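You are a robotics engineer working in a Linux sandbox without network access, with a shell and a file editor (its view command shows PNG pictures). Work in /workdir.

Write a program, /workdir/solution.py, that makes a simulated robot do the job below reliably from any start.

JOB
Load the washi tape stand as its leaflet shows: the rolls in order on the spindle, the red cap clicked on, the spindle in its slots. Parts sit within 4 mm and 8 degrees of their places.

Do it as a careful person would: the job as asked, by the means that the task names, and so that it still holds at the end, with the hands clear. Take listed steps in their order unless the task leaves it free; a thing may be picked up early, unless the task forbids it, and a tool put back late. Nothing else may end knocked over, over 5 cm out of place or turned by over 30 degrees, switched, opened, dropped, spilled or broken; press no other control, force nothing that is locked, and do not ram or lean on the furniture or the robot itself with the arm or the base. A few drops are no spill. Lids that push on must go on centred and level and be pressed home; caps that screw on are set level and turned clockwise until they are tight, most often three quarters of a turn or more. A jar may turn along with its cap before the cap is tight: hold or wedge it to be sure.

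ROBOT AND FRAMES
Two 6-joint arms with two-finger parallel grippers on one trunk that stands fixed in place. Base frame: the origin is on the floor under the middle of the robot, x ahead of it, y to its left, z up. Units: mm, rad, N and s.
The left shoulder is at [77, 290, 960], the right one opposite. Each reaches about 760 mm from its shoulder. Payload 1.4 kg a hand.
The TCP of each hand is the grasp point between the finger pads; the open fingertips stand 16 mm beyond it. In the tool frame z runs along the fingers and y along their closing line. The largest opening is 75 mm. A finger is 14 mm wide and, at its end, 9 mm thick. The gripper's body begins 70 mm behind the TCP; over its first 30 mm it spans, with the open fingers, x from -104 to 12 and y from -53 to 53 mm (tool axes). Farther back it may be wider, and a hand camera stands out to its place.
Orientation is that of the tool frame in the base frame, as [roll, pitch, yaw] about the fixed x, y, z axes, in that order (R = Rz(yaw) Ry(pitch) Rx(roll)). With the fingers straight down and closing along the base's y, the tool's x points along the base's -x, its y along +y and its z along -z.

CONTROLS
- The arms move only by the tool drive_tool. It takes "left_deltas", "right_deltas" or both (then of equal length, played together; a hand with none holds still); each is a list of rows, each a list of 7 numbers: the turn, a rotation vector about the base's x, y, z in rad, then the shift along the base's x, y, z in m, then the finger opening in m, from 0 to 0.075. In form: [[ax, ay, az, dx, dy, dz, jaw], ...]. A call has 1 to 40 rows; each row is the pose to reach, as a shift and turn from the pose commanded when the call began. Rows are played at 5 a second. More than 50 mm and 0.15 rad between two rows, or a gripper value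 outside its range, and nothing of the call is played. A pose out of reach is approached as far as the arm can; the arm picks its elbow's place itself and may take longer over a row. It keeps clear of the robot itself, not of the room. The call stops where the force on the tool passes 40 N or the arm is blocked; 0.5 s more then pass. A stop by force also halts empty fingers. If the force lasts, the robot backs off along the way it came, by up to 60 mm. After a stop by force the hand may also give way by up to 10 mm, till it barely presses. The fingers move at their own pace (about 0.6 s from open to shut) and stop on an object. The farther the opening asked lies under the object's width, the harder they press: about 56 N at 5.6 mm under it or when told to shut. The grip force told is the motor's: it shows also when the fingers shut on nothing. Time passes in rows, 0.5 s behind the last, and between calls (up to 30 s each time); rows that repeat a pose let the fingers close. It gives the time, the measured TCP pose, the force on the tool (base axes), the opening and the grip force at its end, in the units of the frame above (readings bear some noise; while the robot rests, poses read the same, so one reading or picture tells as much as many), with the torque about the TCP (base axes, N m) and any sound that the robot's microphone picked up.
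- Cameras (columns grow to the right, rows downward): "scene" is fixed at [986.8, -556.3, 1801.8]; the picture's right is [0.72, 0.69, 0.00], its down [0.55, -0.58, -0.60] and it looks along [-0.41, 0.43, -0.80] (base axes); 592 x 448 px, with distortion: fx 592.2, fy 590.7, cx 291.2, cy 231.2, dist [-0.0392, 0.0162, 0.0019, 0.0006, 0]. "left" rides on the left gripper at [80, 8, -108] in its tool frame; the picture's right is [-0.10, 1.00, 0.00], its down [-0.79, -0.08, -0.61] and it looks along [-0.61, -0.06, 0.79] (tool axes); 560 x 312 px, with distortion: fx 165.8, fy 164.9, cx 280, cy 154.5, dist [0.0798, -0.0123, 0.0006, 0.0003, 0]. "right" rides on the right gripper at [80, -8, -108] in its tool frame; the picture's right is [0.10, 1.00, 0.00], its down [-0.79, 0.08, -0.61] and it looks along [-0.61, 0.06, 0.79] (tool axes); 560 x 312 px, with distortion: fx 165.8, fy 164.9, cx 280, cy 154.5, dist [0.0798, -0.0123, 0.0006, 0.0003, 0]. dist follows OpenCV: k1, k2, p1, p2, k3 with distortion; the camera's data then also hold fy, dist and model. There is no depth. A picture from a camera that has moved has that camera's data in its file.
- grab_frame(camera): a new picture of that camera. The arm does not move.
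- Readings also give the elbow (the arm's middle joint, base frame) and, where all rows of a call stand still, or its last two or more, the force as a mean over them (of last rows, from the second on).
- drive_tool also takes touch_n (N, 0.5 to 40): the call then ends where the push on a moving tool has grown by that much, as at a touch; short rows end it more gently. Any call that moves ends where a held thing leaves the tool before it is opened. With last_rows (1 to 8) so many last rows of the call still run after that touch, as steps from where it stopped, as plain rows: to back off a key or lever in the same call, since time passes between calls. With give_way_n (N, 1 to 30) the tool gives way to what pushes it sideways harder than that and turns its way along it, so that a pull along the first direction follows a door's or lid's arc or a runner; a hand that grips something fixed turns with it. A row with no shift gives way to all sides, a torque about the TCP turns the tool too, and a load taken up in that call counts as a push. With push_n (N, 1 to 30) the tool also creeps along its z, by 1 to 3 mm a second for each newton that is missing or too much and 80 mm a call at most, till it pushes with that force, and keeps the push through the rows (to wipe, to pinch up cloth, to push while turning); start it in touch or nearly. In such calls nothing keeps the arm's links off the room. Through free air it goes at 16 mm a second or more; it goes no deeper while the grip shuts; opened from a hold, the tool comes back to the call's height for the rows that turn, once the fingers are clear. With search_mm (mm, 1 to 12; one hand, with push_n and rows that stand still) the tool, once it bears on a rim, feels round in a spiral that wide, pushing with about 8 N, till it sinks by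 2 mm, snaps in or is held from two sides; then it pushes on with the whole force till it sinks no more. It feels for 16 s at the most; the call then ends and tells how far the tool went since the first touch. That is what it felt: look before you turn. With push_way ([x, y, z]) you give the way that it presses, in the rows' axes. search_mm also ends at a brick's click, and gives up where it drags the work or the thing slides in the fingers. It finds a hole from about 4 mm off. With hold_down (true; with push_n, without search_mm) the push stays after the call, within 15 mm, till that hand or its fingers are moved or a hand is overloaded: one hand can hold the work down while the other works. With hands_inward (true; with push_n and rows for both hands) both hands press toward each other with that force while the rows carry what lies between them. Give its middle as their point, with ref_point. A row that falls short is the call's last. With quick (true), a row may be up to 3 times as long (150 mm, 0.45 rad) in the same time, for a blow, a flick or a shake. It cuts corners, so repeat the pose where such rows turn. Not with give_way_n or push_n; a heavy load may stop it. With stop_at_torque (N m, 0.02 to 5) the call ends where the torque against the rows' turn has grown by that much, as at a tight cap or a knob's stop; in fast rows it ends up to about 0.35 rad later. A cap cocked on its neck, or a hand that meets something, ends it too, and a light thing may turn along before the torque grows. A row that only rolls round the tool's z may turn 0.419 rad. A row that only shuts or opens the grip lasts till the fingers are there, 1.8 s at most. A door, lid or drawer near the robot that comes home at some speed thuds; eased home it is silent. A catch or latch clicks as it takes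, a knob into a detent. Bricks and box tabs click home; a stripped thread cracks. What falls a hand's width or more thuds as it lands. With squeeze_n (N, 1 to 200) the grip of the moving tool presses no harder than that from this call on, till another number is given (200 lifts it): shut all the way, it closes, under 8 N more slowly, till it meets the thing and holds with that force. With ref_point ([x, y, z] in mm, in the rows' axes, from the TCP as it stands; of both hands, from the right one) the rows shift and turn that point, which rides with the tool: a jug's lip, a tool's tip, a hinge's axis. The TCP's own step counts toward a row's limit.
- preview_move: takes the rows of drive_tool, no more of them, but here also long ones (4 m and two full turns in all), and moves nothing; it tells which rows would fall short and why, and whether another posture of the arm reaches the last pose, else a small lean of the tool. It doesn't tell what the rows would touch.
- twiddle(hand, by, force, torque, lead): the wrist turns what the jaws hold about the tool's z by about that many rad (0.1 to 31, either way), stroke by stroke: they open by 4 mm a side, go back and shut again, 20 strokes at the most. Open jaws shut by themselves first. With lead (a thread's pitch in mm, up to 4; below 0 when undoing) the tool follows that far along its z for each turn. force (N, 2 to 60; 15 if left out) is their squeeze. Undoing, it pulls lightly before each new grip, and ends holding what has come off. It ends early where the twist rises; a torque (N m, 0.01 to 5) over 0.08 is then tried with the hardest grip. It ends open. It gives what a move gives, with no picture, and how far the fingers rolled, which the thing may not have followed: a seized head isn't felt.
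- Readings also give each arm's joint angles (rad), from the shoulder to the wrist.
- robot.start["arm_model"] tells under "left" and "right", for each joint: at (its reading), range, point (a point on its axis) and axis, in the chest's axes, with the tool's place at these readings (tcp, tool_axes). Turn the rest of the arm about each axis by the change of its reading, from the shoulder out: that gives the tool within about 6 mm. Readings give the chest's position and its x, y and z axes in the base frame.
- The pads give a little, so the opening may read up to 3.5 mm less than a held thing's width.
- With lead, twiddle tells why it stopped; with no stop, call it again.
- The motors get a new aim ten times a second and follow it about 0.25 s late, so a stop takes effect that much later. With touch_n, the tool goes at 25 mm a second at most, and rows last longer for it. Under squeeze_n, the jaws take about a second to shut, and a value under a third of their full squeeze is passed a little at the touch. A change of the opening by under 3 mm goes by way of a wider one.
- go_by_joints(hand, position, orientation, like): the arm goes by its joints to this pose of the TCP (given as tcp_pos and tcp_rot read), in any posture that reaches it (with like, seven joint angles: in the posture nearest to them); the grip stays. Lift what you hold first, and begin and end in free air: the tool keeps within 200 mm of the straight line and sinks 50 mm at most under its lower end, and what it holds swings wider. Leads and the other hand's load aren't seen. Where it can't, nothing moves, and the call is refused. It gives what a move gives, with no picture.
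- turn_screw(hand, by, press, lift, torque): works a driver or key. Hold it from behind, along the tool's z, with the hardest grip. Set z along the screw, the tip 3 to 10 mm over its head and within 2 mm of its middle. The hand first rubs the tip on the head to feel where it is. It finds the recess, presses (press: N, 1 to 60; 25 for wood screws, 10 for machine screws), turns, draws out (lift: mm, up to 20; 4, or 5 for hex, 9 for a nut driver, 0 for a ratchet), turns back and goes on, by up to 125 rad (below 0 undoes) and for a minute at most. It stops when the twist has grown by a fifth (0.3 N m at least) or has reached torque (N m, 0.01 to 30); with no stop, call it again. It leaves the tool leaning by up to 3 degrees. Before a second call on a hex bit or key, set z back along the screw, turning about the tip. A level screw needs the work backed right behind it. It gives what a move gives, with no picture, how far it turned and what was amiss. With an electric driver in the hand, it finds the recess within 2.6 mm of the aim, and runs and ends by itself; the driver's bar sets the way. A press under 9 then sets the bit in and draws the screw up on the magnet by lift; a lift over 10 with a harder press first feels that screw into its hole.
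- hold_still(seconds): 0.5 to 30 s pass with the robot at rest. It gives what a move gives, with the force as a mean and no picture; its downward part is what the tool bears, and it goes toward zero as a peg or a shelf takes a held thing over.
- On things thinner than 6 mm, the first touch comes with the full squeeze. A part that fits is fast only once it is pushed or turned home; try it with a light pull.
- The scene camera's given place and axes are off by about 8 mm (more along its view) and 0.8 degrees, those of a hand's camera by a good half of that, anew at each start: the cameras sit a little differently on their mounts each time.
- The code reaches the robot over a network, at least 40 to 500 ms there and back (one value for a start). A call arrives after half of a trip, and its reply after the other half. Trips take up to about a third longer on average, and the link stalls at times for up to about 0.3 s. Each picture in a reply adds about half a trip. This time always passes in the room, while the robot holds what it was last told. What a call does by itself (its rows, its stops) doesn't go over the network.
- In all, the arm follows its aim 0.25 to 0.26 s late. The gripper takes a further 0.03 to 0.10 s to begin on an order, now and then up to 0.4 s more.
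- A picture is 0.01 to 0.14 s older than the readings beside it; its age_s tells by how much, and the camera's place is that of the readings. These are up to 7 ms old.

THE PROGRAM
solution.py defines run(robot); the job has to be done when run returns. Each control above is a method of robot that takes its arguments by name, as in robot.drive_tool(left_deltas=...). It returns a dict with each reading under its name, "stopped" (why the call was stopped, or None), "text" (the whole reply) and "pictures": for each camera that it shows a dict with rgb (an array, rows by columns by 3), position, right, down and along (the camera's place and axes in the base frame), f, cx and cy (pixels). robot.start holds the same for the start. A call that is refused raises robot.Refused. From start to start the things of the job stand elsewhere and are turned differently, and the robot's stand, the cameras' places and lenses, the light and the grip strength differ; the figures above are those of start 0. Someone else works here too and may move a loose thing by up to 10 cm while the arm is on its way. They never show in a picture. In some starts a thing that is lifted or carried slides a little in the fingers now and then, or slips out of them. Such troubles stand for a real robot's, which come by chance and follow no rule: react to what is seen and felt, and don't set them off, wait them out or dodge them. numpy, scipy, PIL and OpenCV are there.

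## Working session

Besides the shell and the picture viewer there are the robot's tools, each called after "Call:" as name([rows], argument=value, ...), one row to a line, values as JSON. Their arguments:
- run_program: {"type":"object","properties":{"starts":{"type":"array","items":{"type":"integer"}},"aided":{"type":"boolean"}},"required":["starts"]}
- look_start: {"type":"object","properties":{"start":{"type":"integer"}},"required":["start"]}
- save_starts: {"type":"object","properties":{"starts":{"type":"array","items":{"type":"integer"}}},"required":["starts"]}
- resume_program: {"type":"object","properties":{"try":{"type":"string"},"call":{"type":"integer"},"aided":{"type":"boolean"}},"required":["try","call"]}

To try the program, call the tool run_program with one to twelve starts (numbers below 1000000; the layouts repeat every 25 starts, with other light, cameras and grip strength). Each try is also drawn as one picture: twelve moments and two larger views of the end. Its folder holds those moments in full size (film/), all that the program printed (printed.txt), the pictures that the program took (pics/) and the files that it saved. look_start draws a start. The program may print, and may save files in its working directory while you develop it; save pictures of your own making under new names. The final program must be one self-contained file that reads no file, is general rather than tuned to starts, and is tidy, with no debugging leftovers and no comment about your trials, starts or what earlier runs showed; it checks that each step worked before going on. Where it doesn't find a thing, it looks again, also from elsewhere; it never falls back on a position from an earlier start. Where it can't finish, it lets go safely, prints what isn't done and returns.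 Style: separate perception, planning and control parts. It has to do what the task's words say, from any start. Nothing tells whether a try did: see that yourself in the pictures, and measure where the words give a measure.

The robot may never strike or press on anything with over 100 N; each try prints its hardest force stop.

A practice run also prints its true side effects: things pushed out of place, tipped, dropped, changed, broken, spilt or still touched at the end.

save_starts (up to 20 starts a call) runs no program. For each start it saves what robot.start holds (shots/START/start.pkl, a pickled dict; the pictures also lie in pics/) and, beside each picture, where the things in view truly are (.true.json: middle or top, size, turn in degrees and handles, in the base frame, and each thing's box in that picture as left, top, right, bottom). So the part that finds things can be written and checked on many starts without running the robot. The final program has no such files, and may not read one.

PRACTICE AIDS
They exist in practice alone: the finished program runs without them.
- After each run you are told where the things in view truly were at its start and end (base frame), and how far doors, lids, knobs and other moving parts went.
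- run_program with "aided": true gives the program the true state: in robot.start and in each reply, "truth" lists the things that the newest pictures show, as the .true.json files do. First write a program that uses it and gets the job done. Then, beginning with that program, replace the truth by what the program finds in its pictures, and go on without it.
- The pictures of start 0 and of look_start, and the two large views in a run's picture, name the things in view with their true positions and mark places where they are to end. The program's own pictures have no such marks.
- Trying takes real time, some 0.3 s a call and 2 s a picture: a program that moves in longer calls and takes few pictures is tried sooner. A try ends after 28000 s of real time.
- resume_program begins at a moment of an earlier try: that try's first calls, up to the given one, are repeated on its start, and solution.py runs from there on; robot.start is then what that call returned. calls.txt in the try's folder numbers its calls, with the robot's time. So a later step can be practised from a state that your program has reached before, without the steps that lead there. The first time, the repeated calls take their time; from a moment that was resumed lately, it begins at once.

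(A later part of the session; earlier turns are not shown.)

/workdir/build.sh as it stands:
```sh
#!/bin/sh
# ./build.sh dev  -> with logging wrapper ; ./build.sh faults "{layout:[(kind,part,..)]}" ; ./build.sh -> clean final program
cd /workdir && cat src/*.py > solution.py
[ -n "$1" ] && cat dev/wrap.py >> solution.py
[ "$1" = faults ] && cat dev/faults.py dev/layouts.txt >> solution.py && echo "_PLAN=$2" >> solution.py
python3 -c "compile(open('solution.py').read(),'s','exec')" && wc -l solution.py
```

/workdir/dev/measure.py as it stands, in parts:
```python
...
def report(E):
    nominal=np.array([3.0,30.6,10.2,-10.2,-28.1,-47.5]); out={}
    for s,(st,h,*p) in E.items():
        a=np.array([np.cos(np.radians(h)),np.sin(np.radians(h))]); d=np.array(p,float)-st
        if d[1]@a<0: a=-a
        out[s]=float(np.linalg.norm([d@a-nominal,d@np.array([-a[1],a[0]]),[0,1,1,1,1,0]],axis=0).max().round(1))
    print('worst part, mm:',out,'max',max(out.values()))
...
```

Call:
run_program(starts=[41024,52002,63113,74245,85397,96510,107631,218742,329859,430966,541073,652180])

```text
start 41024: the program ran to its end; ended at 383 s after 182 calls; force stops 0; side effects: none; picture: runs/037_start41024/film.png
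truly, at the start (base frame, mm): tape stand middle [427.0, 168.0, 761.0], turned -156.0 degrees; tape spindle middle [464.0, -16.0, 783.0], turned 95.0 degrees; yellow washi tape roll middle [392.0, -28.0, 737.0], turned -161.0 degrees; teal washi tape roll middle [463.0, -114.0, 742.0], turned -95.0 degrees; pink washi tape roll middle [545.0, -122.0, 737.0], turned -88.0 degrees; blue washi tape roll middle [553.0, 161.0, 740.0], turned 5.0 degrees; spindle cap middle [628.0, -83.0, 739.0], turned -124.0 degrees; carousel knob middle [405.0, -295.0, 743.0], turned -90.0 degrees; bearing ring middle [400.0, -375.0, 734.0], turned -90.0 degrees; carousel turntable middle [565.0, -315.0, 786.0], turned -70.0 degrees
truly, at the end (base frame, mm): tape stand middle [427.0, 168.0, 761.0], turned -156.0 degrees; tape spindle middle [429.0, 169.0, 776.0], turned 114.0 degrees; yellow washi tape roll middle [455.0, 180.0, 775.0], turned -66.0 degrees; teal washi tape roll middle [435.0, 171.0, 775.0], turned 114.0 degrees; pink washi tape roll middle [416.0, 163.0, 775.0], turned 114.0 degrees; blue washi tape roll middle [400.0, 156.0, 775.0], turned 114.0 degrees; spindle cap middle [383.0, 148.0, 776.0], turned -66.0 degrees; carousel knob middle [405.0, -295.0, 743.0], turned -90.0 degrees; bearing ring middle [400.0, -375.0, 734.0], turned -90.0 degrees; carousel foot middle [480.0, -510.0, 805.0], turned -90.0 degrees; carousel turntable middle [565.0, -315.0, 786.0], turned -70.0 degrees; yellow pen cup middle [420.0, -632.0, 774.0], turned -98.0 degrees
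Setback: the yellow did not go over the spindle
Done: the rolls and the cap are on the spindle, and it lies in the stand.

start 52002: the program ran to its end; ended at 311 s after 158 calls; force stops 0; side effects: none; picture: runs/037_start52002/film.png
truly, at the start (base frame, mm): tape stand middle [363.0, 210.0, 761.0], turned -175.0 degrees; tape spindle middle [559.0, 162.0, 783.0], turned 142.0 degrees; yellow washi tape roll middle [348.0, -184.0, 737.0], turned 150.0 degrees; teal washi tape roll middle [358.0, -55.0, 742.0], turned 25.0 degrees; pink washi tape roll middle [357.0, 48.0, 737.0], turned -42.0 degrees; blue washi tape roll middle [476.0, 48.0, 740.0], turned -165.0 degrees; spindle cap middle [417.0, 124.0, 739.0], turned 156.0 degrees; carousel knob middle [355.0, -245.0, 743.0], turned -90.0 degrees; bearing ring middle [350.0, -325.0, 734.0], turned -90.0 degrees; carousel turntable middle [515.0, -265.0, 786.0], turned -70.0 degrees
truly, at the end (base frame, mm): tape stand middle [363.0, 210.0, 761.0], turned -175.0 degrees; tape spindle middle [366.0, 210.0, 776.0], turned 95.0 degrees; yellow washi tape roll middle [394.0, 213.0, 775.0], turned 95.0 degrees; teal washi tape roll middle [373.0, 210.0, 775.0], turned -85.0 degrees; pink washi tape roll middle [352.0, 209.0, 775.0], turned -85.0 degrees; blue washi tape roll middle [335.0, 207.0, 775.0], turned 95.0 degrees; spindle cap middle [316.0, 205.0, 776.0], turned 95.0 degrees; bearing ring middle [350.0, -325.0, 734.0], turned -90.0 degrees; carousel knob middle [355.0, -245.0, 743.0], turned -90.0 degrees; carousel foot middle [430.0, -460.0, 805.0], turned -90.0 degrees; carousel turntable middle [515.0, -265.0, 786.0], turned -70.0 degrees; yellow pen cup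 middle [370.0, -582.0, 774.0], turned -98.0 degrees
Done: the rolls and the cap are on the spindle, and it lies in the stand.

start 63113: the program ran to its end; ended at 465 s after 195 calls; force stops 0; side effects: none; picture: runs/037_start63113/film.png
truly, at the start (base frame, mm): tape stand middle [308.0, 32.0, 761.0], turned -85.0 degrees; tape spindle middle [526.0, 30.0, 783.0], turned -97.0 degrees; yellow washi tape roll middle [633.0, 98.0, 737.0], turned -147.0 degrees; teal washi tape roll middle [635.0, -81.0, 742.0], turned -8.0 degrees; pink washi tape roll middle [411.0, -119.0, 737.0], turned -110.0 degrees; blue washi tape roll middle [527.0, -99.0, 740.0], turned -22.0 degrees; spindle cap middle [432.0, 28.0, 739.0], turned 2.0 degrees; tape stand leaflet middle [547.0, 334.0, 863.0], turned 6.0 degrees
truly, at the end (base frame, mm): tape stand middle [308.0, 32.0, 761.0], turned -85.0 degrees; tape spindle middle [308.0, 29.0, 776.0], turned 5.0 degrees; yellow washi tape roll middle [310.0, 1.0, 775.0], turned 5.0 degrees; teal washi tape roll middle [309.0, 22.0, 775.0], turned -176.0 degrees; pink washi tape roll middle [307.0, 43.0, 775.0], turned -175.0 degrees; blue washi tape roll middle [306.0, 61.0, 775.0], turned -175.0 degrees; spindle cap middle [304.0, 80.0, 776.0], turned -175.0 degrees; tape stand leaflet middle [547.0, 334.0, 863.0], turned 6.0 degrees
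Setback: the left arm did not get there: the fingers won't come down round the cap
Done: the rolls and the cap are on the spindle, and it lies in the stand.

start 74245: the program ran to its end; ended at 556 s after 205 calls; force stops 0; side effects: none; picture: runs/037_start74245/film.png
truly, at the start (base frame, mm): tape stand middle [568.0, -116.0, 761.0], turned 48.0 degrees; tape spindle middle [334.0, -30.0, 783.0], turned -159.0 degrees; yellow washi tape roll middle [514.0, -235.0, 737.0], turned 118.0 degrees; teal washi tape roll middle [693.0, -52.0, 742.0], turned 111.0 degrees; pink washi tape roll middle [447.0, -19.0, 737.0], turned -86.0 degrees; blue washi tape roll middle [390.0, -93.0, 740.0], turned -9.0 degrees; spindle cap middle [547.0, 94.0, 739.0], turned 128.0 degrees
truly, at the end (base frame, mm): tape stand middle [569.0, -117.0, 761.0], turned 47.0 degrees; tape spindle middle [570.0, -115.0, 776.0], turned -43.0 degrees; yellow washi tape roll middle [589.0, -95.0, 775.0], turned 137.0 degrees; teal washi tape roll middle [574.0, -111.0, 775.0], turned 137.0 degrees; pink washi tape roll middle [560.0, -125.0, 775.0], turned -43.0 degrees; blue washi tape roll middle [549.0, -138.0, 775.0], turned 137.0 degrees; spindle cap middle [535.0, -152.0, 776.0], turned 137.0 degrees
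Setback: the left arm did not get there: the fingers won't come down round the teal
Done: the rolls and the cap are on the spindle, and it lies in the stand.

start 85397: the program ran to its end; ended at 327 s after 154 calls; force stops 0; side effects: none; picture: runs/037_start85397/film.png
truly, at the start (base frame, mm): tape stand middle [518.0, 82.0, 761.0], turned 49.0 degrees; tape spindle middle [519.0, -80.0, 783.0], turned 33.0 degrees; yellow washi tape roll middle [373.0, 117.0, 737.0], turned -132.0 degrees; teal washi tape roll middle [417.0, 28.0, 742.0], turned -18.0 degrees; pink washi tape roll middle [408.0, 246.0, 737.0], turned 110.0 degrees; blue washi tape roll middle [314.0, 211.0, 740.0], turned 45.0 degrees; spindle cap middle [264.0, 126.0, 739.0], turned 18.0 degrees; tape stand leaflet middle [722.0, 281.0, 863.0], turned -42.0 degrees; carousel knob middle [601.0, -170.0, 743.0], turned -45.0 degrees
truly, at the end (base frame, mm): tape stand middle [519.0, 82.0, 761.0], turned 49.0 degrees; tape spindle middle [521.0, 84.0, 776.0], turned 139.0 degrees; yellow washi tape roll middle [539.0, 105.0, 775.0], turned -42.0 degrees; teal washi tape roll middle [526.0, 90.0, 775.0], turned 139.0 degrees; pink washi tape roll middle [512.0, 74.0, 775.0], turned 138.0 degrees; blue washi tape roll middle [500.0, 61.0, 775.0], turned 139.0 degrees; spindle cap middle [488.0, 46.0, 776.0], turned 139.0 degrees
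Done: the rolls and the cap are on the spindle, and it lies in the stand.

start 96510: the program ran to its end; ended at 437 s after 215 calls; force stops 0; side effects: none; picture: runs/037_start96510/film.png
truly, at the start (base frame, mm): tape stand middle [545.0, 152.0, 761.0], turned -43.0 degrees; tape spindle middle [433.0, 55.0, 783.0], turned -180.0 degrees; yellow washi tape roll middle [636.0, 50.0, 737.0], turned -90.0 degrees; teal washi tape roll middle [524.0, 17.0, 742.0], turned -148.0 degrees; pink washi tape roll middle [538.0, -89.0, 737.0], turned -13.0 degrees; blue washi tape roll middle [377.0, 167.0, 740.0], turned -29.0 degrees; spindle cap middle [514.0, 270.0, 739.0], turned -131.0 degrees; carousel knob middle [636.0, -205.0, 743.0], turned -45.0 degrees; bearing ring middle [689.0, -265.0, 734.0], turned -45.0 degrees
truly, at the end (base frame, mm): tape stand middle [545.0, 152.0, 761.0], turned -43.0 degrees; tape spindle middle [548.0, 149.0, 776.0], turned -133.0 degrees; yellow washi tape roll middle [569.0, 130.0, 775.0], turned 47.0 degrees; teal washi tape roll middle [553.0, 145.0, 775.0], turned -133.0 degrees; pink washi tape roll middle [538.0, 158.0, 775.0], turned 47.0 degrees; blue washi tape roll middle [526.0, 171.0, 775.0], turned 47.0 degrees; spindle cap middle [512.0, 184.0, 776.0], turned -133.0 degrees
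Setback: the teal moved
Done: the rolls and the cap are on the spindle, and it lies in the stand.

start 107631: the program ran to its end; ended at 332 s after 157 calls; force stops 0; side effects: none; picture: runs/037_start107631/film.png
truly, at the start (base frame, mm): tape stand middle [474.0, 72.0, 761.0], turned -179.0 degrees; tape spindle middle [372.0, 4.0, 783.0], turned -87.0 degrees; yellow washi tape roll middle [632.0, 76.0, 737.0], turned -52.0 degrees; teal washi tape roll middle [519.0, -102.0, 742.0], turned 122.0 degrees; pink washi tape roll middle [577.0, 134.0, 737.0], turned 49.0 degrees; blue washi tape roll middle [511.0, 206.0, 740.0], turned 139.0 degrees; spindle cap middle [316.0, 218.0, 739.0], turned -36.0 degrees; carousel knob middle [601.0, -170.0, 743.0], turned -45.0 degrees; tape stand leaflet middle [703.0, 310.0, 863.0], turned -51.0 degrees; bearing ring middle [654.0, -230.0, 734.0], turned -45.0 degrees
truly, at the end (base frame, mm): tape stand middle [474.0, 72.0, 761.0], turned -179.0 degrees; tape spindle middle [476.0, 72.0, 776.0], turned 91.0 degrees; yellow washi tape roll middle [504.0, 73.0, 775.0], turned 91.0 degrees; teal washi tape roll middle [482.0, 72.0, 775.0], turned -88.0 degrees; pink washi tape roll middle [462.0, 71.0, 775.0], turned -88.0 degrees; blue washi tape roll middle [445.0, 71.0, 775.0], turned -89.0 degrees; spindle cap middle [426.0, 70.0, 776.0], turned 91.0 degrees
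Done: the rolls and the cap are on the spindle, and it lies in the stand.

start 218742: the program ran to its end; ended at 364 s after 160 calls; force stops 0; side effects: none; picture: runs/037_start218742/film.png
truly, at the start (base frame, mm): tape stand middle [376.0, 173.0, 761.0], turned 1.0 degrees; tape spindle middle [501.0, -54.0, 783.0], turned -54.0 degrees; yellow washi tape roll middle [358.0, 16.0, 737.0], turned -175.0 degrees; teal washi tape roll middle [300.0, -179.0, 742.0], turned -61.0 degrees; pink washi tape roll middle [432.0, 26.0, 737.0], turned 0.0 degrees; blue washi tape roll middle [391.0, -88.0, 740.0], turned -146.0 degrees; spindle cap middle [495.0, -165.0, 739.0], turned 153.0 degrees; carousel knob middle [305.0, -295.0, 743.0], turned -90.0 degrees; carousel turntable middle [465.0, -315.0, 786.0], turned -70.0 degrees; bearing ring middle [300.0, -375.0, 734.0], turned -90.0 degrees; tape stand leaflet middle [705.0, -43.0, 863.0], turned -96.0 degrees
truly, at the end (base frame, mm): tape stand middle [376.0, 173.0, 761.0], turned 1.0 degrees; tape spindle middle [380.0, 173.0, 776.0], turned 91.0 degrees; yellow washi tape roll middle [407.0, 174.0, 775.0], turned 91.0 degrees; teal washi tape roll middle [386.0, 173.0, 775.0], turned 91.0 degrees; pink washi tape roll middle [366.0, 173.0, 775.0], turned -89.0 degrees; blue washi tape roll middle [348.0, 172.0, 775.0], turned 91.0 degrees; spindle cap middle [329.0, 172.0, 776.0], turned -88.0 degrees; carousel knob middle [305.0, -295.0, 743.0], turned -90.0 degrees; bearing ring middle [300.0, -375.0, 734.0], turned -90.0 degrees; carousel turntable middle [465.0, -315.0, 786.0], turned -70.0 degrees; carousel foot middle [380.0, -510.0, 805.0], turned -90.0 degrees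; yellow pen cup middle [320.0, -632.0, 774.0], turned -98.0 degrees
Done: the rolls and the cap are on the spindle, and it lies in the stand.

start 329859: the program ran to its end; ended at 392 s after 177 calls; force stops 0; side effects: none; picture: runs/037_start329859/film.png
truly, at the start (base frame, mm): tape stand middle [517.0, -63.0, 761.0], turned -119.0 degrees; tape spindle middle [401.0, -2.0, 783.0], turned -89.0 degrees; yellow washi tape roll middle [690.0, -7.0, 737.0], turned -7.0 degrees; teal washi tape roll middle [571.0, -227.0, 742.0], turned 26.0 degrees; pink washi tape roll middle [543.0, 124.0, 737.0], turned 21.0 degrees; blue washi tape roll middle [317.0, 55.0, 740.0], turned 69.0 degrees; spindle cap middle [407.0, 99.0, 739.0], turned -172.0 degrees; tape stand leaflet middle [686.0, 225.0, 863.0], turned -41.0 degrees; carousel knob middle [636.0, -276.0, 743.0], turned -45.0 degrees
truly, at the end (base frame, mm): tape stand middle [517.0, -63.0, 761.0], turned -119.0 degrees; tape spindle middle [518.0, -62.0, 776.0], turned 151.0 degrees; yellow washi tape roll middle [532.0, -37.0, 775.0], turned -30.0 degrees; teal washi tape roll middle [522.0, -56.0, 775.0], turned -30.0 degrees; pink washi tape roll middle [511.0, -74.0, 775.0], turned -30.0 degrees; blue washi tape roll middle [503.0, -89.0, 775.0], turned -29.0 degrees; spindle cap middle [493.0, -106.0, 776.0], turned 150.0 degrees
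Setback: the cap moved
Done: the rolls and the cap are on the spindle, and it lies in the stand.

start 430966: the program ran to its end; ended at 453 s after 206 calls; force stops 0; side effects: none; picture: runs/037_start430966/film.png
truly, at the start (base frame, mm): tape stand middle [596.0, 31.0, 761.0], turned 178.0 degrees; tape spindle middle [394.0, 75.0, 783.0], turned 89.0 degrees; yellow washi tape roll middle [347.0, -34.0, 737.0], turned -29.0 degrees; teal washi tape roll middle [468.0, -60.0, 742.0], turned 36.0 degrees; pink washi tape roll middle [497.0, 112.0, 737.0], turned 148.0 degrees; blue washi tape roll middle [362.0, 155.0, 740.0], turned 146.0 degrees; spindle cap middle [278.0, 80.0, 739.0], turned -86.0 degrees; carousel knob middle [636.0, -276.0, 743.0], turned -45.0 degrees; tape stand leaflet middle [761.0, 178.0, 863.0], turned -43.0 degrees
truly, at the end (base frame, mm): tape stand middle [596.0, 31.0, 761.0], turned 178.0 degrees; tape spindle middle [598.0, 31.0, 776.0], turned -92.0 degrees; yellow washi tape roll middle [626.0, 30.0, 775.0], turned 88.0 degrees; teal washi tape roll middle [605.0, 31.0, 775.0], turned 89.0 degrees; pink washi tape roll middle [584.0, 32.0, 775.0], turned -92.0 degrees; blue washi tape roll middle [566.0, 32.0, 775.0], turned -92.0 degrees; spindle cap middle [547.0, 33.0, 776.0], turned 88.0 degrees
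Setback: the pink moved
Setback: the cap did not go over the spindle
Done: the rolls and the cap are on the spindle, and it lies in the stand.

start 541073: the program ran to its end; ended at 399 s after 175 calls; force stops 0; side effects: none; picture: runs/037_start541073/film.png
truly, at the start (base frame, mm): tape stand middle [416.0, -27.0, 761.0], turned 130.0 degrees; tape spindle middle [594.0, -15.0, 783.0], turned -93.0 degrees; yellow washi tape roll middle [608.0, 110.0, 737.0], turned 4.0 degrees; teal washi tape roll middle [508.0, -221.0, 742.0], turned -97.0 degrees; pink washi tape roll middle [529.0, 70.0, 737.0], turned 166.0 degrees; blue washi tape roll middle [545.0, -134.0, 740.0], turned -37.0 degrees; spindle cap middle [323.0, 109.0, 739.0], turned 127.0 degrees; tape stand leaflet middle [704.0, 220.0, 863.0], turned -45.0 degrees
truly, at the end (base frame, mm): tape stand middle [416.0, -27.0, 761.0], turned 130.0 degrees; tape spindle middle [417.0, -29.0, 776.0], turned -140.0 degrees; yellow washi tape roll middle [435.0, -51.0, 775.0], turned -140.0 degrees; teal washi tape roll middle [422.0, -35.0, 775.0], turned -139.0 degrees; pink washi tape roll middle [408.0, -19.0, 775.0], turned 40.0 degrees; blue washi tape roll middle [396.0, -5.0, 775.0], turned -140.0 degrees; spindle cap middle [384.0, 9.0, 776.0], turned 40.0 degrees
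Done: the rolls and the cap are on the spindle, and it lies in the stand.

start 652180: the program ran to its end; ended at 580 s after 243 calls; force stops 0; side effects: none; picture: runs/037_start652180/film.png
truly, at the start (base frame, mm): tape stand middle [464.0, 260.0, 761.0], turned 147.0 degrees; tape spindle middle [495.0, -61.0, 783.0], turned -127.0 degrees; yellow washi tape roll middle [475.0, 43.0, 737.0], turned 77.0 degrees; teal washi tape roll middle [564.0, 11.0, 742.0], turned -162.0 degrees; pink washi tape roll middle [675.0, 63.0, 737.0], turned 100.0 degrees; blue washi tape roll middle [565.0, 143.0, 740.0], turned -109.0 degrees; spindle cap middle [393.0, 17.0, 739.0], turned -104.0 degrees; tape stand leaflet middle [708.0, 294.0, 863.0], turned -50.0 degrees; carousel knob middle [636.0, -205.0, 743.0], turned -45.0 degrees
truly, at the end (base frame, mm): tape stand middle [464.0, 260.0, 761.0], turned 147.0 degrees; tape spindle middle [468.0, 257.0, 776.0], turned 57.0 degrees; yellow washi tape roll middle [491.0, 242.0, 775.0], turned -123.0 degrees; teal washi tape roll middle [473.0, 254.0, 775.0], turned -123.0 degrees; pink washi tape roll middle [456.0, 265.0, 775.0], turned -123.0 degrees; blue washi tape roll middle [441.0, 275.0, 775.0], turned 57.0 degrees; spindle cap middle [425.0, 285.0, 776.0], turned 57.0 degrees
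Setback: the cap moved
Setback: the fingers did not close on the cap
Setback: the fingers did not close on the cap
Setback: the fingers did not close on the cap
Setback: the fingers did not close on the cap
Done: the rolls and the cap are on the spindle, and it lies in the stand.
```

```bash
cd /workdir/dev && cat > m037.py <<'EOF'
from measure import report
report({
41024:((427,168),-156,(429,169),(455,180),(435,171),(416,163),(400,156),(383,148)),
52002:((363,210),-175,(366,210),(394,213),(373,210),(352,209),(335,207),(316,205)),
63113:((308,32),-85,(308,29),(310,1),(309,22),(307,43),(306,61),(304,80)),
74245:((569,-117),47,(570,-115),(589,-95),(574,-111),(560,-125),(549,-138),(535,-152)),
85397:((519,82),49,(521,84),(539,105),(526,90),(512,74),(500,61),(488,46)),
96510:((545,152),-43,(548,149),(569,130),(553,145),(538,158),(526,171),(512,184)),
107631:((474,72),-179,(476,72),(504,73),(482,72),(462,71),(445,71),(426,70)),
218742:((376,173),1,(380,173),(407,174),(386,173),(366,173),(348,172),(329,172)),
329859:((517,-63),-119,(518,-62),(532,-37),(522,-56),(511,-74),(503,-89),(493,-106)),
430966:((596,31),178,(598,31),(626,30),(605,31),(584,32),(566,32),(547,33)),
541073:((416,-27),130,(417,-29),(435,-51),(422,-35),(408,-19),(396,-5),(384,9)),
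652180:((464,260),147,(468,257),(491,242),(473,254),(456,265),(441,275),(425,285))})
EOF
python3 m037.py; cd ..; ls runs/037_start652180; cat runs/037_start652180/calls.txt | sed -n 135,215p | cut -c1-160
```

```text
worst part, mm: {41024: 2.1, 52002: 1.3, 63113: 1.5, 74245: 2.6, 85397: 1.2, 96510: 2.2, 107631: 2.4, 218742: 1.2, 329859: 2.5, 430966: 2.2, 541073: 2.2, 652180: 2.1} max 2.6
calls.txt
film
film.png
pics
printed.txt
solution.py
135 333.0 s drive_tool
136 339.1 s drive_tool
137 339.4 s grab_frame
138 342.5 s drive_tool
139 342.8 s grab_frame
140 345.8 s drive_tool
141 346.0 s grab_frame
142 348.3 s drive_tool
143 350.5 s hold_still
144 351.9 s drive_tool
145 355.1 s drive_tool
146 355.4 s grab_frame
147 356.0 s grab_frame
148 356.4 s grab_frame
149 366.4 s drive_tool
150 372.1 s drive_tool
151 372.4 s grab_frame
152 375.5 s drive_tool
153 376.0 s grab_frame
154 379.0 s drive_tool
155 379.3 s grab_frame
156 382.1 s drive_tool
157 384.4 s hold_still
158 386.1 s drive_tool
159 389.4 s drive_tool
160 389.6 s grab_frame
161 390.1 s grab_frame
162 390.6 s grab_frame
163 405.4 s drive_tool
164 405.7 s grab_frame
165 408.9 s drive_tool
166 409.2 s grab_frame
167 412.2 s drive_tool
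168 412.4 s grab_frame
169 414.8 s drive_tool
170 416.9 s drive_tool
171 417.2 s grab_frame
172 424.4 s drive_tool
173 424.7 s grab_frame
174 428.8 s drive_tool
175 430.0 s drive_tool
176 431.8 s drive_tool
177 432.1 s grab_frame
178 440.0 s drive_tool
179 446.0 s drive_tool
180 446.3 s grab_frame
181 449.9 s drive_tool
182 450.2 s grab_frame
183 453.6 s drive_tool
184 453.9 s grab_frame
185 457.1 s drive_tool
186 459.1 s drive_tool
187 459.4 s grab_frame
188 465.4 s drive_tool
189 465.7 s grab_frame
190 466.2 s grab_frame
191 469.9 s drive_tool
192 472.1 s drive_tool
193 474.3 s drive_tool
194 474.6 s grab_frame
195 477.8 s drive_tool
196 478.1 s grab_frame
197 480.8 s drive_tool
198 481.1 s grab_frame
199 483.9 s drive_tool
200 485.7 s drive_tool
201 487.5 s drive_tool
202 489.5 s drive_tool
203 490.9 s drive_tool
204 492.7 s drive_tool
205 493.0 s grab_frame
206 501.3 s drive_tool
207 506.9 s drive_tool
208 507.2 s grab_frame
209 510.3 s drive_tool
210 512.5 s drive_tool
211 514.7 s drive_tool
212 515.0 s grab_frame
213 520.0 s drive_tool
214 520.3 s grab_frame
215 523.2 s drive_tool
```

View /workdir/runs/037_start652180/film.png

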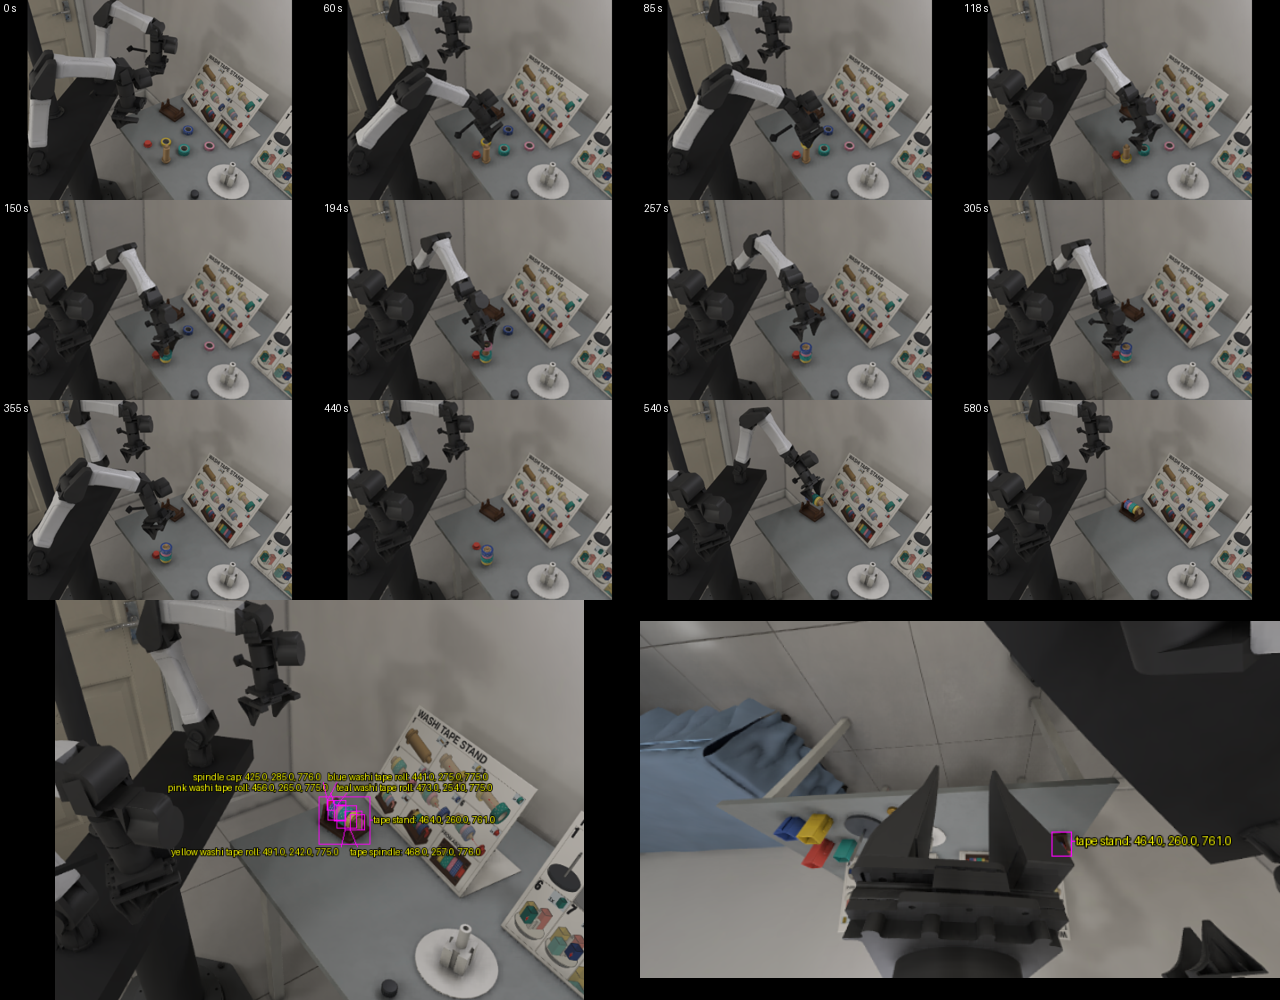

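```bash
cd /workdir && ./build.sh dev
```

```text
2488 solution.py
```

Call:
run_program(starts=[652180,63113], aided=true)

```text
start 652180: the program ran to its end; ended at 439 s after 194 calls; force stops 0; side effects: none; picture: runs/038_start652180/film.png
truly, at the start (base frame, mm): tape stand middle [464.0, 260.0, 761.0], turned 147.0 degrees; tape spindle middle [495.0, -61.0, 783.0], turned -127.0 degrees; yellow washi tape roll middle [475.0, 43.0, 737.0], turned 77.0 degrees; teal washi tape roll middle [564.0, 11.0, 742.0], turned -162.0 degrees; pink washi tape roll middle [675.0, 63.0, 737.0], turned 100.0 degrees; blue washi tape roll middle [565.0, 143.0, 740.0], turned -109.0 degrees; spindle cap middle [393.0, 17.0, 739.0], turned -104.0 degrees; tape stand leaflet middle [708.0, 294.0, 863.0], turned -50.0 degrees; carousel knob middle [636.0, -205.0, 743.0], turned -45.0 degrees
truly, at the end (base frame, mm): tape stand middle [464.0, 260.0, 761.0], turned 147.0 degrees; tape spindle middle [468.0, 257.0, 776.0], turned 57.0 degrees; yellow washi tape roll middle [491.0, 242.0, 775.0], turned -123.0 degrees; teal washi tape roll middle [474.0, 253.0, 775.0], turned -123.0 degrees; pink washi tape roll middle [456.0, 265.0, 775.0], turned -123.0 degrees; blue washi tape roll middle [441.0, 274.0, 775.0], turned -123.0 degrees; spindle cap middle [425.0, 285.0, 776.0], turned 57.0 degrees
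Setback: the yellow moved
Setback: the pink did not go over the spindle
Done: the rolls and the cap are on the spindle, and it lies in the stand.
calls 195 pics 75 real 815 cpu 107 t 436.9

start 63113: the program ran to its end; ended at 523 s after 231 calls; force stops 0; side effects: none; picture: runs/038_start63113/film.png
truly, at the start (base frame, mm): tape stand middle [308.0, 32.0, 761.0], turned -85.0 degrees; tape spindle middle [526.0, 30.0, 783.0], turned -97.0 degrees; yellow washi tape roll middle [633.0, 98.0, 737.0], turned -147.0 degrees; teal washi tape roll middle [635.0, -81.0, 742.0], turned -8.0 degrees; pink washi tape roll middle [411.0, -119.0, 737.0], turned -110.0 degrees; blue washi tape roll middle [527.0, -99.0, 740.0], turned -22.0 degrees; spindle cap middle [432.0, 28.0, 739.0], turned 2.0 degrees; tape stand leaflet middle [547.0, 334.0, 863.0], turned 6.0 degrees
truly, at the end (base frame, mm): tape stand middle [308.0, 32.0, 761.0], turned -85.0 degrees; tape spindle middle [309.0, 29.0, 776.0], turned 5.0 degrees; yellow washi tape roll middle [311.0, 2.0, 775.0], turned -175.0 degrees; teal washi tape roll middle [310.0, 22.0, 775.0], turned 4.0 degrees; pink washi tape roll middle [308.0, 43.0, 775.0], turned 5.0 degrees; blue washi tape roll middle [306.0, 61.0, 775.0], turned 5.0 degrees; spindle cap middle [305.0, 80.0, 776.0], turned 5.0 degrees; tape stand leaflet middle [547.0, 334.0, 863.0], turned 6.0 degrees
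Setback: the left arm did not get there: the fingers won't come down round the cap
Done: the rolls and the cap are on the spindle, and it lies in the stand.
calls 232 pics 88 real 911 cpu 110 t 521.5
```

```bash
cd /workdir && cp solution_clean_v2.py.txt solution.py; ls runs/037_start652180/pics | grep png | tr '\n' ' '; echo; sed -n 100,136p runs/037_start652180/calls.txt | tr '\n' ';'; grep -n -B12 -A6 "SETBACK" runs/038_start63113/trace.txt | cut -c1-200
```

```text
000_left.png 000_right.png 000_scene.png 004_right.png 008_scene.png 009_left.png 010_right.png 013_right.png 015_right.png 018_right.png 022_right.png 025_right.png 026_scene.png 031_right.png 035_right.png 040_right.png 044_left.png 047_left.png 049_left.png 053_left.png 055_left.png 056_scene.png 061_left.png 064_left.png 069_left.png 072_left.png 075_left.png 077_left.png 081_left.png 083_left.png 084_scene.png 088_left.png 092_left.png 096_left.png 099_left.png 101_left.png 103_left.png 107_left.png 109_left.png 110_scene.png 114_left.png 119_left.png 122_left.png 127_left.png 131_right.png 133_right.png 135_right.png 141_scene.png 142_left.png 143_right.png 147_left.png 149_left.png 151_left.png 157_scene.png 158_left.png 159_right.png 162_right.png 165_right.png 167_right.png 172_scene.png 173_left.png 174_right.png 177_left.png 180_left.png 182_left.png 187_scene.png 188_left.png 189_right.png 191_left.png 193_left.png 196_left.png 199_left.png 201_left.png 205_left.png 209_right.png 211_right.png 213_right.png 216_right.png 219_right.png 220_scene.png 224_right.png 226_right.png 228_right.png 236_right.png 239_left.png 243_left.png 246_left.png 249_left.png 252_left.png 253_scene.png 257_left.png 261_left.png 263_left.png 265_left.png 269_left.png 270_scene.png 271_left.png 272_right.png 274_scene.png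 275_left.png 276_right.png 
100 248.3 s drive_tool;101 250.0 s drive_tool;102 250.2 s grab_frame;103 253.0 s drive_tool;104 254.2 s drive_tool;105 256.4 s drive_tool;106 256.7 s grab_frame;107 265.4 s drive_tool;108 271.4 s drive_tool;109 271.7 s grab_frame;110 274.7 s drive_tool;111 275.0 s grab_frame;112 278.2 s drive_tool;113 278.5 s grab_frame;114 280.8 s drive_tool;115 283.1 s hold_still;116 284.5 s drive_tool;117 287.7 s drive_tool;118 288.0 s grab_frame;119 288.5 s grab_frame;120 289.0 s grab_frame;121 299.3 s drive_tool;122 305.1 s drive_tool;123 305.4 s grab_frame;124 308.5 s drive_tool;125 308.8 s grab_frame;126 311.9 s drive_tool;127 312.2 s grab_frame;128 315.0 s drive_tool;129 317.3 s hold_still;130 318.7 s drive_tool;131 321.9 s drive_tool;132 322.2 s grab_frame;133 322.7 s grab_frame;134 323.2 s grab_frame;135 333.0 s drive_tool;136 339.1 s drive_tool;132-[141]   settle miss [-1.  -0.2 -0.3] [ 0.1  0.1 -0.2] F [-0.8, 1.3, 0.0]
133-[142]   look left  st92 sp63!0.1 ca93 ye71 te77 pi84
134-[143]   glide miss [ 2.7 -3.4  4.4] [-0.5 -0.9 -0.3] F [-1.0, 1.3, 1.0]
135-[144]   look left  st81 sp60!0.1 ca84 ye77 te82
136-[145]   glide miss [-0.3  0.4 -0.3] [-0.1 -0.  -0.1] F [-0.5, 0.9, -0.4]
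137-[146]   travel left 2 [429.  43. 795.] miss [-0.8  0.2 -0.2] [-0.2  0.   0.2] F [-0.6, -0.1, -0.6]
138-[147]   look left  st86 sp59!0.1 ca93 ye76 te82 pi84 bl53
139-[149]   settle miss [ 0.1  0.  -0.8] [0.  0.2 0. ] F [0.8, 0.3, 0.0]
140-[150]   look left  st89 sp69!0.1 ca95 ye72 te76 pi83!0.1
141-[151]   glide miss [ 2.8 -1.9  5.1] [-0.5 -0.7  0.3] F [-1.0, 0.5, 2.0]
142-[152]   look left  st79 sp64!0.1 ca92 ye78 te86
143-[153]   glide miss [ 0.4 -0.1 -0.9] [-0.   0.  -0.1] F [0.5, 0.4, -0.3]
144:[153] SETBACK the left arm did not get there: the fingers won't come down round the cap
145-[155]   glide miss [ 0.8 -0.1 -0.3] [-0.   0.  -0.1] F [-2.1, 1.2, -0.1]
146-[158]   look scene st90 sp35 ca96 ye49 te75 pi55 bl94
147-[158]   look left  st87 sp29!0.2 ca98 ye71 te71 pi81 bl84
148-[158]   look right st83 sp11!0.2 ye27!0.5 te48 pi38 bl57
149-[158] SURVEY st(309, 40, 761) sp(526, 45, 783) ca(433, 39, 738) lost 
150-[158] PLAN cap pick 1.4 left 28 [433.  40. 730.] [433.  40. 730.] 
```

```bash
cd /workdir && python3 - <<'EOF'
import cv2,numpy as np
names='127_left 131_right 133_right 135_right 149_left 151_left 165_right 167_right 180_left 182_left 196_left 199_left'.split()
ims=[]
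for n in names:
    im=cv2.imread(f'runs/037_start652180/pics/{n}.png')[40:250,140:420]; im=cv2.resize(im,None,fx=1.6,fy=1.6,interpolation=cv2.INTER_CUBIC)
    cv2.putText(im,n,(5,20),0,0.7,(0,255,255),2); ims.append(im)
cv2.imwrite('dev/a.png',np.vstack([np.hstack(ims[i:i+3]) for i in range(0,12,3)]))
EOF
sed -n 112,143p runs/038_start63113/trace.txt | cut -c1-200
```

```text
[120]   look right sp49 ye74 te82 pi95 bl86 | blue-spindle [-0.1  0.3 66.5] tilt 0 grip 33 [ 8.  0. 22.] TRUE [ 0.  0. 67.] tilt 0/0
[121]   glide miss [0.8 0.8 3.2] [ 0.2 -0.2 -0.1] F [1.3, 0.9, 0.5]
[122]   glide miss [1.8 1.8 5.7] [ 0.3 -0.6 -0. ] F [-0.6, -0.2, -1.0]
[123]   glide miss [0.7 1.1 0.9] [ 0.1 -0.2 -0. ] F [0.9, 0.2, -0.8]
[124]   look right sp21!0.1 ye74 te82 pi89 bl83 | blue-spindle [ 0.3  0.6 39. ] tilt 1 grip 33 [ 8.  0. 21.] TRUE [ 0.  1. 39.] tilt 0/0
[125]   glide miss [-0.1  1.   2. ] [ 0.3 -0.1  0.1] F [-2.9, -2.4, -0.3]
[126]   jaw 61 61.0
[127]   glide miss [-1.3 -0.9 -0.6] [-0.1  0.1 -0. ] F [-4.2, -2.8, -1.1]
[128]   look right sp37 ye70 te78 pi89 bl90
[128] PLAN cap pick 0.9 left 28 [433.  40. 730.] [433.  40. 730.] 
[129]   travel right 2 [ 238. -313. 1018.] miss [-1.6  1.5  2.6] [ 0.1 -0.5  0.1] F [-1.2, 0.6, 0.5]
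[130]   travel left 2 [430.  43. 797.] miss [-0.5  0.7  1.5] [ 0.1 -0.3  0.1] F [-0.6, 0.2, 0.5]
[131]   look left  st91 sp58!0.1 ca95 ye72 te86 pi85 bl68
[132]   settle miss [-1.1  0.7  0.3] [0.1 0.2 0.1] F [-0.5, 0.4, 0.3]
[133]   look left  st92 sp62!0.1 ca90 ye77 te84 pi75!0.1
[134]   glide miss [ 3.8 -1.9  5.8] [-0.6 -0.8  0.2] F [0.2, 0.0, 1.5]
[135]   look left  st78 sp76!0.1 ca89 ye75 te83
[136]   glide miss [-0.6  0.5 -1.2] [ 0.1  0.1 -0. ] F [0.1, 0.2, -0.5]
[137]   travel left 2 [429.  44. 794.] miss [-0.6  0.8 -1.5] [-0.1  0.2  0. ] F [-1.0, -0.3, -0.2]
[138]   look left  st91 sp57!0.1 ca86 ye77 te79 pi81 bl62
[141]   settle miss [-1.  -0.2 -0.3] [ 0.1  0.1 -0.2] F [-0.8, 1.3, 0.0]
[142]   look left  st92 sp63!0.1 ca93 ye71 te77 pi84
[143]   glide miss [ 2.7 -3.4  4.4] [-0.5 -0.9 -0.3] F [-1.0, 1.3, 1.0]
[144]   look left  st81 sp60!0.1 ca84 ye77 te82
[145]   glide miss [-0.3  0.4 -0.3] [-0.1 -0.  -0.1] F [-0.5, 0.9, -0.4]
[146]   travel left 2 [429.  43. 795.] miss [-0.8  0.2 -0.2] [-0.2  0.   0.2] F [-0.6, -0.1, -0.6]
[147]   look left  st86 sp59!0.1 ca93 ye76 te82 pi84 bl53
[149]   settle miss [ 0.1  0.  -0.8] [0.  0.2 0. ] F [0.8, 0.3, 0.0]
[150]   look left  st89 sp69!0.1 ca95 ye72 te76 pi83!0.1
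[151]   glide miss [ 2.8 -1.9  5.1] [-0.5 -0.7  0.3] F [-1.0, 0.5, 2.0]
[152]   look left  st79 sp64!0.1 ca92 ye78 te86
[153]   glide miss [ 0.4 -0.1 -0.9] [-0.   0.  -0.1] F [0.5, 0.4, -0.3]
```

View /workdir/dev/a.png

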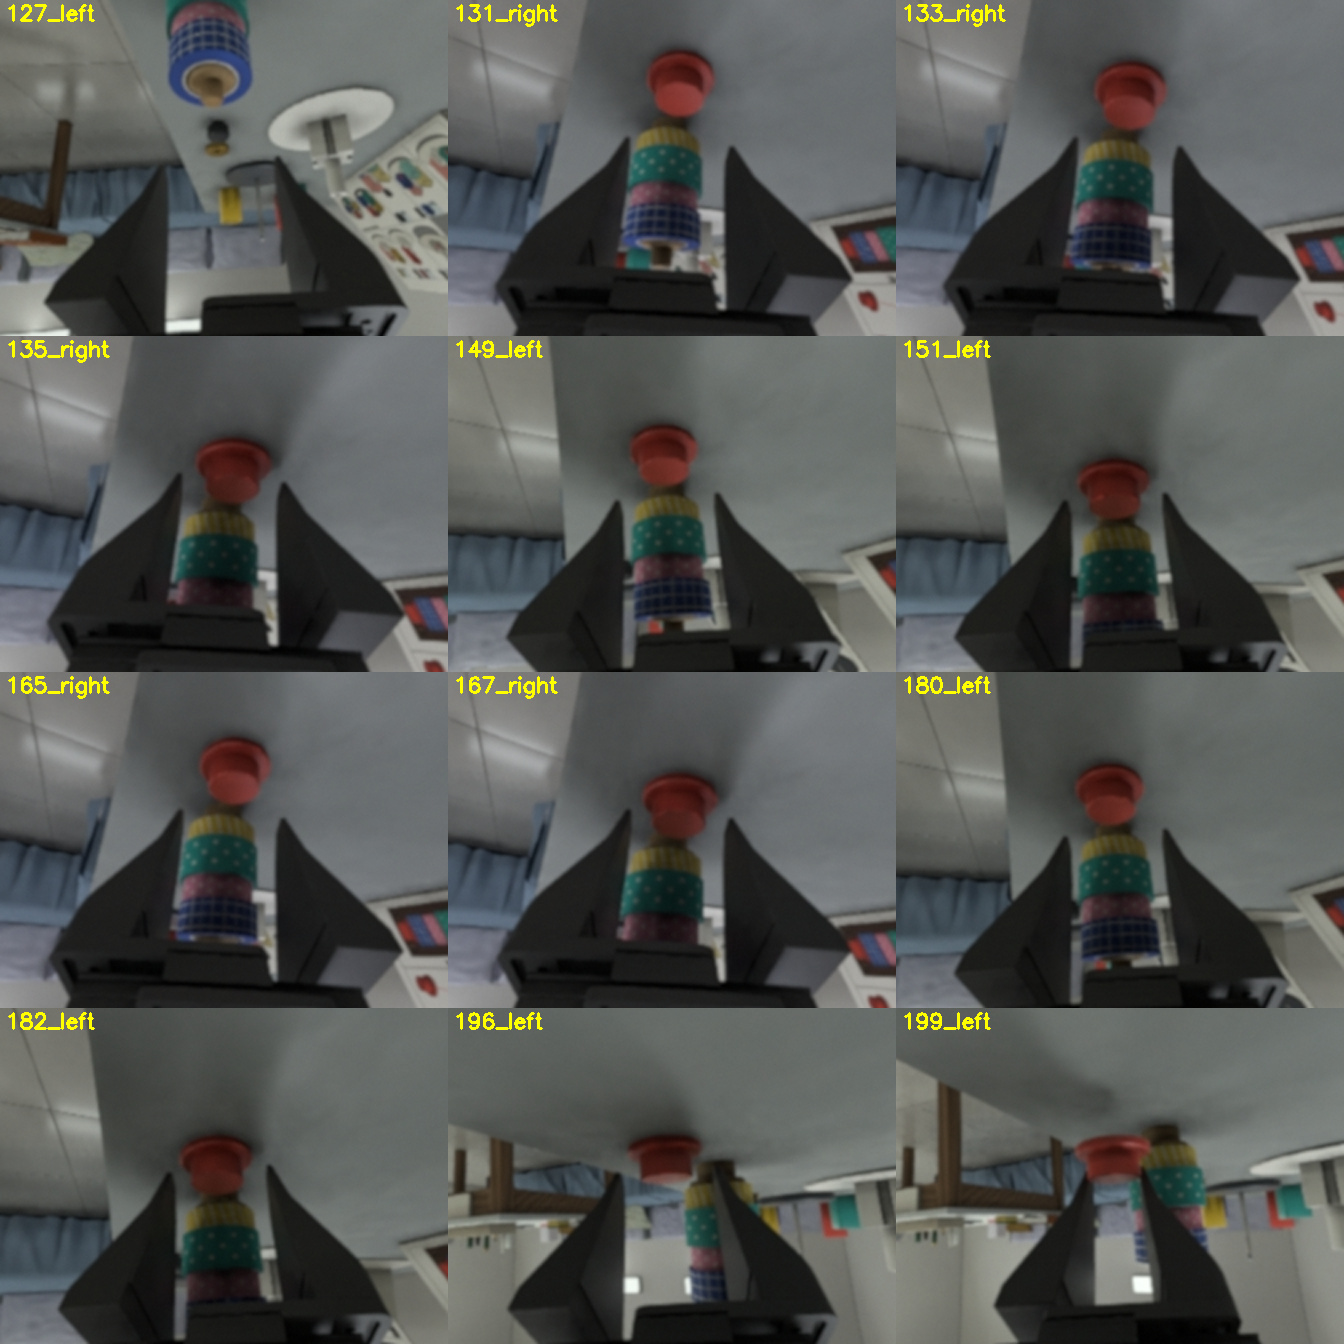

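```bash
cd /workdir && cat > solution.py <<'EOF'
import pickle
def run(robot):
    s=robot.start
    print({k:v for k,v in s.items() if k.startswith('right_') or k=='t'})
    out=[s]
    for c in ('right','left','scene'):
        out.append(robot.grab_frame(camera=c))
    print([(t['name'],t['centre'],t.get('tilt')) for t in out[1].get('truth',[])])
    pickle.dump(out,open('moment.pkl','wb'))
EOF
```

```text
(no output)
```

Call:
resume_program(try="037_start652180", call=114, aided=true)

```text
start 652180: the program ran to its end; ended at 279 s after 3 calls; force stops 0; side effects: wt blue is still touched; picture: runs/039_start652180/film.png
truly, at the start (base frame, mm): tape stand middle [464.0, 260.0, 761.0], turned 147.0 degrees; tape spindle middle [495.0, -61.0, 783.0], turned -127.0 degrees; yellow washi tape roll middle [475.0, 43.0, 737.0], turned 77.0 degrees; teal washi tape roll middle [564.0, 11.0, 742.0], turned -162.0 degrees; pink washi tape roll middle [675.0, 63.0, 737.0], turned 100.0 degrees; blue washi tape roll middle [565.0, 143.0, 740.0], turned -109.0 degrees; spindle cap middle [393.0, 17.0, 739.0], turned -104.0 degrees; tape stand leaflet middle [708.0, 294.0, 863.0], turned -50.0 degrees; carousel knob middle [636.0, -205.0, 743.0], turned -45.0 degrees
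truly, at the end (base frame, mm): tape stand middle [464.0, 260.0, 761.0], turned 147.0 degrees; tape spindle middle [496.0, -60.0, 784.0], turned -127.0 degrees; yellow washi tape roll middle [496.0, -62.0, 756.0], turned 67.0 degrees; teal washi tape roll middle [496.0, -60.0, 776.0], turned -170.0 degrees; pink washi tape roll middle [496.0, -61.0, 796.0], turned 74.0 degrees; blue washi tape roll middle [497.0, -59.0, 814.0], turned -136.0 degrees; spindle cap middle [447.0, -38.0, 739.0], turned -101.0 degrees; carousel knob middle [636.0, -205.0, 743.0], turned -45.0 degrees; carousel turntable middle [764.0, -106.0, 786.0], turned -25.0 degrees; bearing ring middle [689.0, -265.0, 734.0], turned -45.0 degrees; tape stand leaflet middle [708.0, 294.0, 863.0], turned -50.0 degrees
{'t': 277.8, 'right_tcp_pos': [452.5, -49.7, 750.6], 'right_tcp_rot': [-3.021, 0.445, 2.843], 'right_force': [-0.5, 0.4, 0.4], 'right_mean force': [0.21, 0.71, 0.24], 'right_moment': [0.03, -0.05, 0.02], 'right_gripper_width': 44.1, 'right_gripper_force': 54.0, 'right_joint angles': [0.648, 0.929, 0.0, 1.408, 0.637, 2.002, 0.937], 'right_elbow': [246.1, -159.0, 1116.0]}
[('tape stand', [464.0, 260.0, 761.0], 0), ('tape spindle', [496.0, -60.0, 784.0], 2), ('yellow washi tape roll', [496.0, -62.0, 756.0], 2), ('teal washi tape roll', [496.0, -60.0, 776.0], 2), ('pink washi tape roll', [496.0, -61.0, 796.0], 2), ('blue washi tape roll', [497.0, -59.0, 814.0], 3), ('spindle cap', [447.0, -38.0, 739.0], 0), ('carousel knob', [636.0, -205.0, 743.0], 0), ('carousel turntable', [764.0, -106.0, 786.0], 0), ('bearing ring', [689.0, -265.0, 734.0], 0), ('tape stand leaflet', [708.0, 294.0, 863.0], 0)]
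```

```bash
cd /workdir && cp solution_clean_v2.py.txt solution.py; ls runs | tail -3
```

```text
038_start63113
038_start652180
039_start652180
```

```bash
cd /workdir; cat dev/t_moved.py dev/t_plan2.py dev/edit.py | cut -c1-220
```

```text
from t_plan import *
# random person moves: is there a plan?
rng=np.random.default_rng(int(sys.argv[1])); N=int(sys.argv[2])
for it in range(N):
    s=int(rng.integers(25)); k=int(rng.integers(5)); name=STACK[k]
    tr,g=senses(s); P=Planner(tr,g)
    for n in STACK[:k]: tr.put(n,'spindle',rigid(seat_height(n)*UP),spread(1,1))
    p0=tr.pose(name)[:3,3]
    for _ in range(50):
        a=rng.uniform(0,2*np.pi); d=rng.uniform(45,100); p=p0+d*np.array([np.cos(a),np.sin(a),0])
        if P.room_at(name,p)>12 and p[0]>285: break
    else: continue
    tr.put(name,None,rigid(p),spread(1,1)); t0=time.time()
    o,ok=bring(P,name,tr.pose('spindle')@landings(name),lead_in(name))
    print('OK ' if ok else 'BAD',s,name,p[:2].round(),'room %.0f'%P.room_at(name,p),o,'%.0fs'%(time.time()-t0),flush=True)
from t_plan import *
def bring2(P,n,goals,rise):
    tr=P.tracker; o=''
    for i in range(7):
        m=P.next_move(n,goals,rise)
        if not np.isfinite(m.cost): return o+' FAIL'
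        if i==0: o+=f"{m.cost:.1f}"
        e=P.chains[m.hand].solve(m.tool)[0][2]
        if m.action=='pick': tr.put(n,m.hand,inverse(m.grip.tool),spread(1,1)); o+=f"{m.hand[0]}{m.grip.tilt:.0f}({e:.2f})"
        elif m.action in('drag','set down'): tr.put(n,None,settled(n,shifted(m.part,0 if m.pull is None else m.pull),np.eye(4)),spread(1,1)); o+='/'+m.action.upper()+'/'
        else: return o+f">{e:.2f}"
    return o+' LOOP'
def whole2(P):
    tr=P.tracker; sp=tr.pose('spindle'); o='sp(%.0f,%.0f) '%tuple(sp[:2,3])+' '.join('%.1f'%P.deliveries(n,sp@landings(n),grips_for([n]),True,lead_in(n))[0].min() for n in STACK)+' ||'
    for n in STACK:
        o+=f" {n[:2]} "+bring2(P,n,tr.pose('spindle')@landings(n),lead_in(n))
        tr.put(n,'spindle',rigid(seat_height(n)*UP),spread(1,1))
    return o+' | '+bring2(P,'spindle',tr.pose('stand')@np.array(SLOT_POSES),53)
if __name__=='__main__':
  for s in map(int,sys.argv[1:]):
    tr,g=senses(s); t0=time.time()
    print(s,whole2(Planner(tr,g)),'%.0fs'%(time.time()-t0),flush=True)
def sub(p,*pairs):
    p='/workdir/'+p; s=open(p).read()
    for a,b in pairs:
        assert s.count(a)==1,(p,a,s.count(a)); s=s.replace(a,b)
    open(p,'w').write(s)
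```

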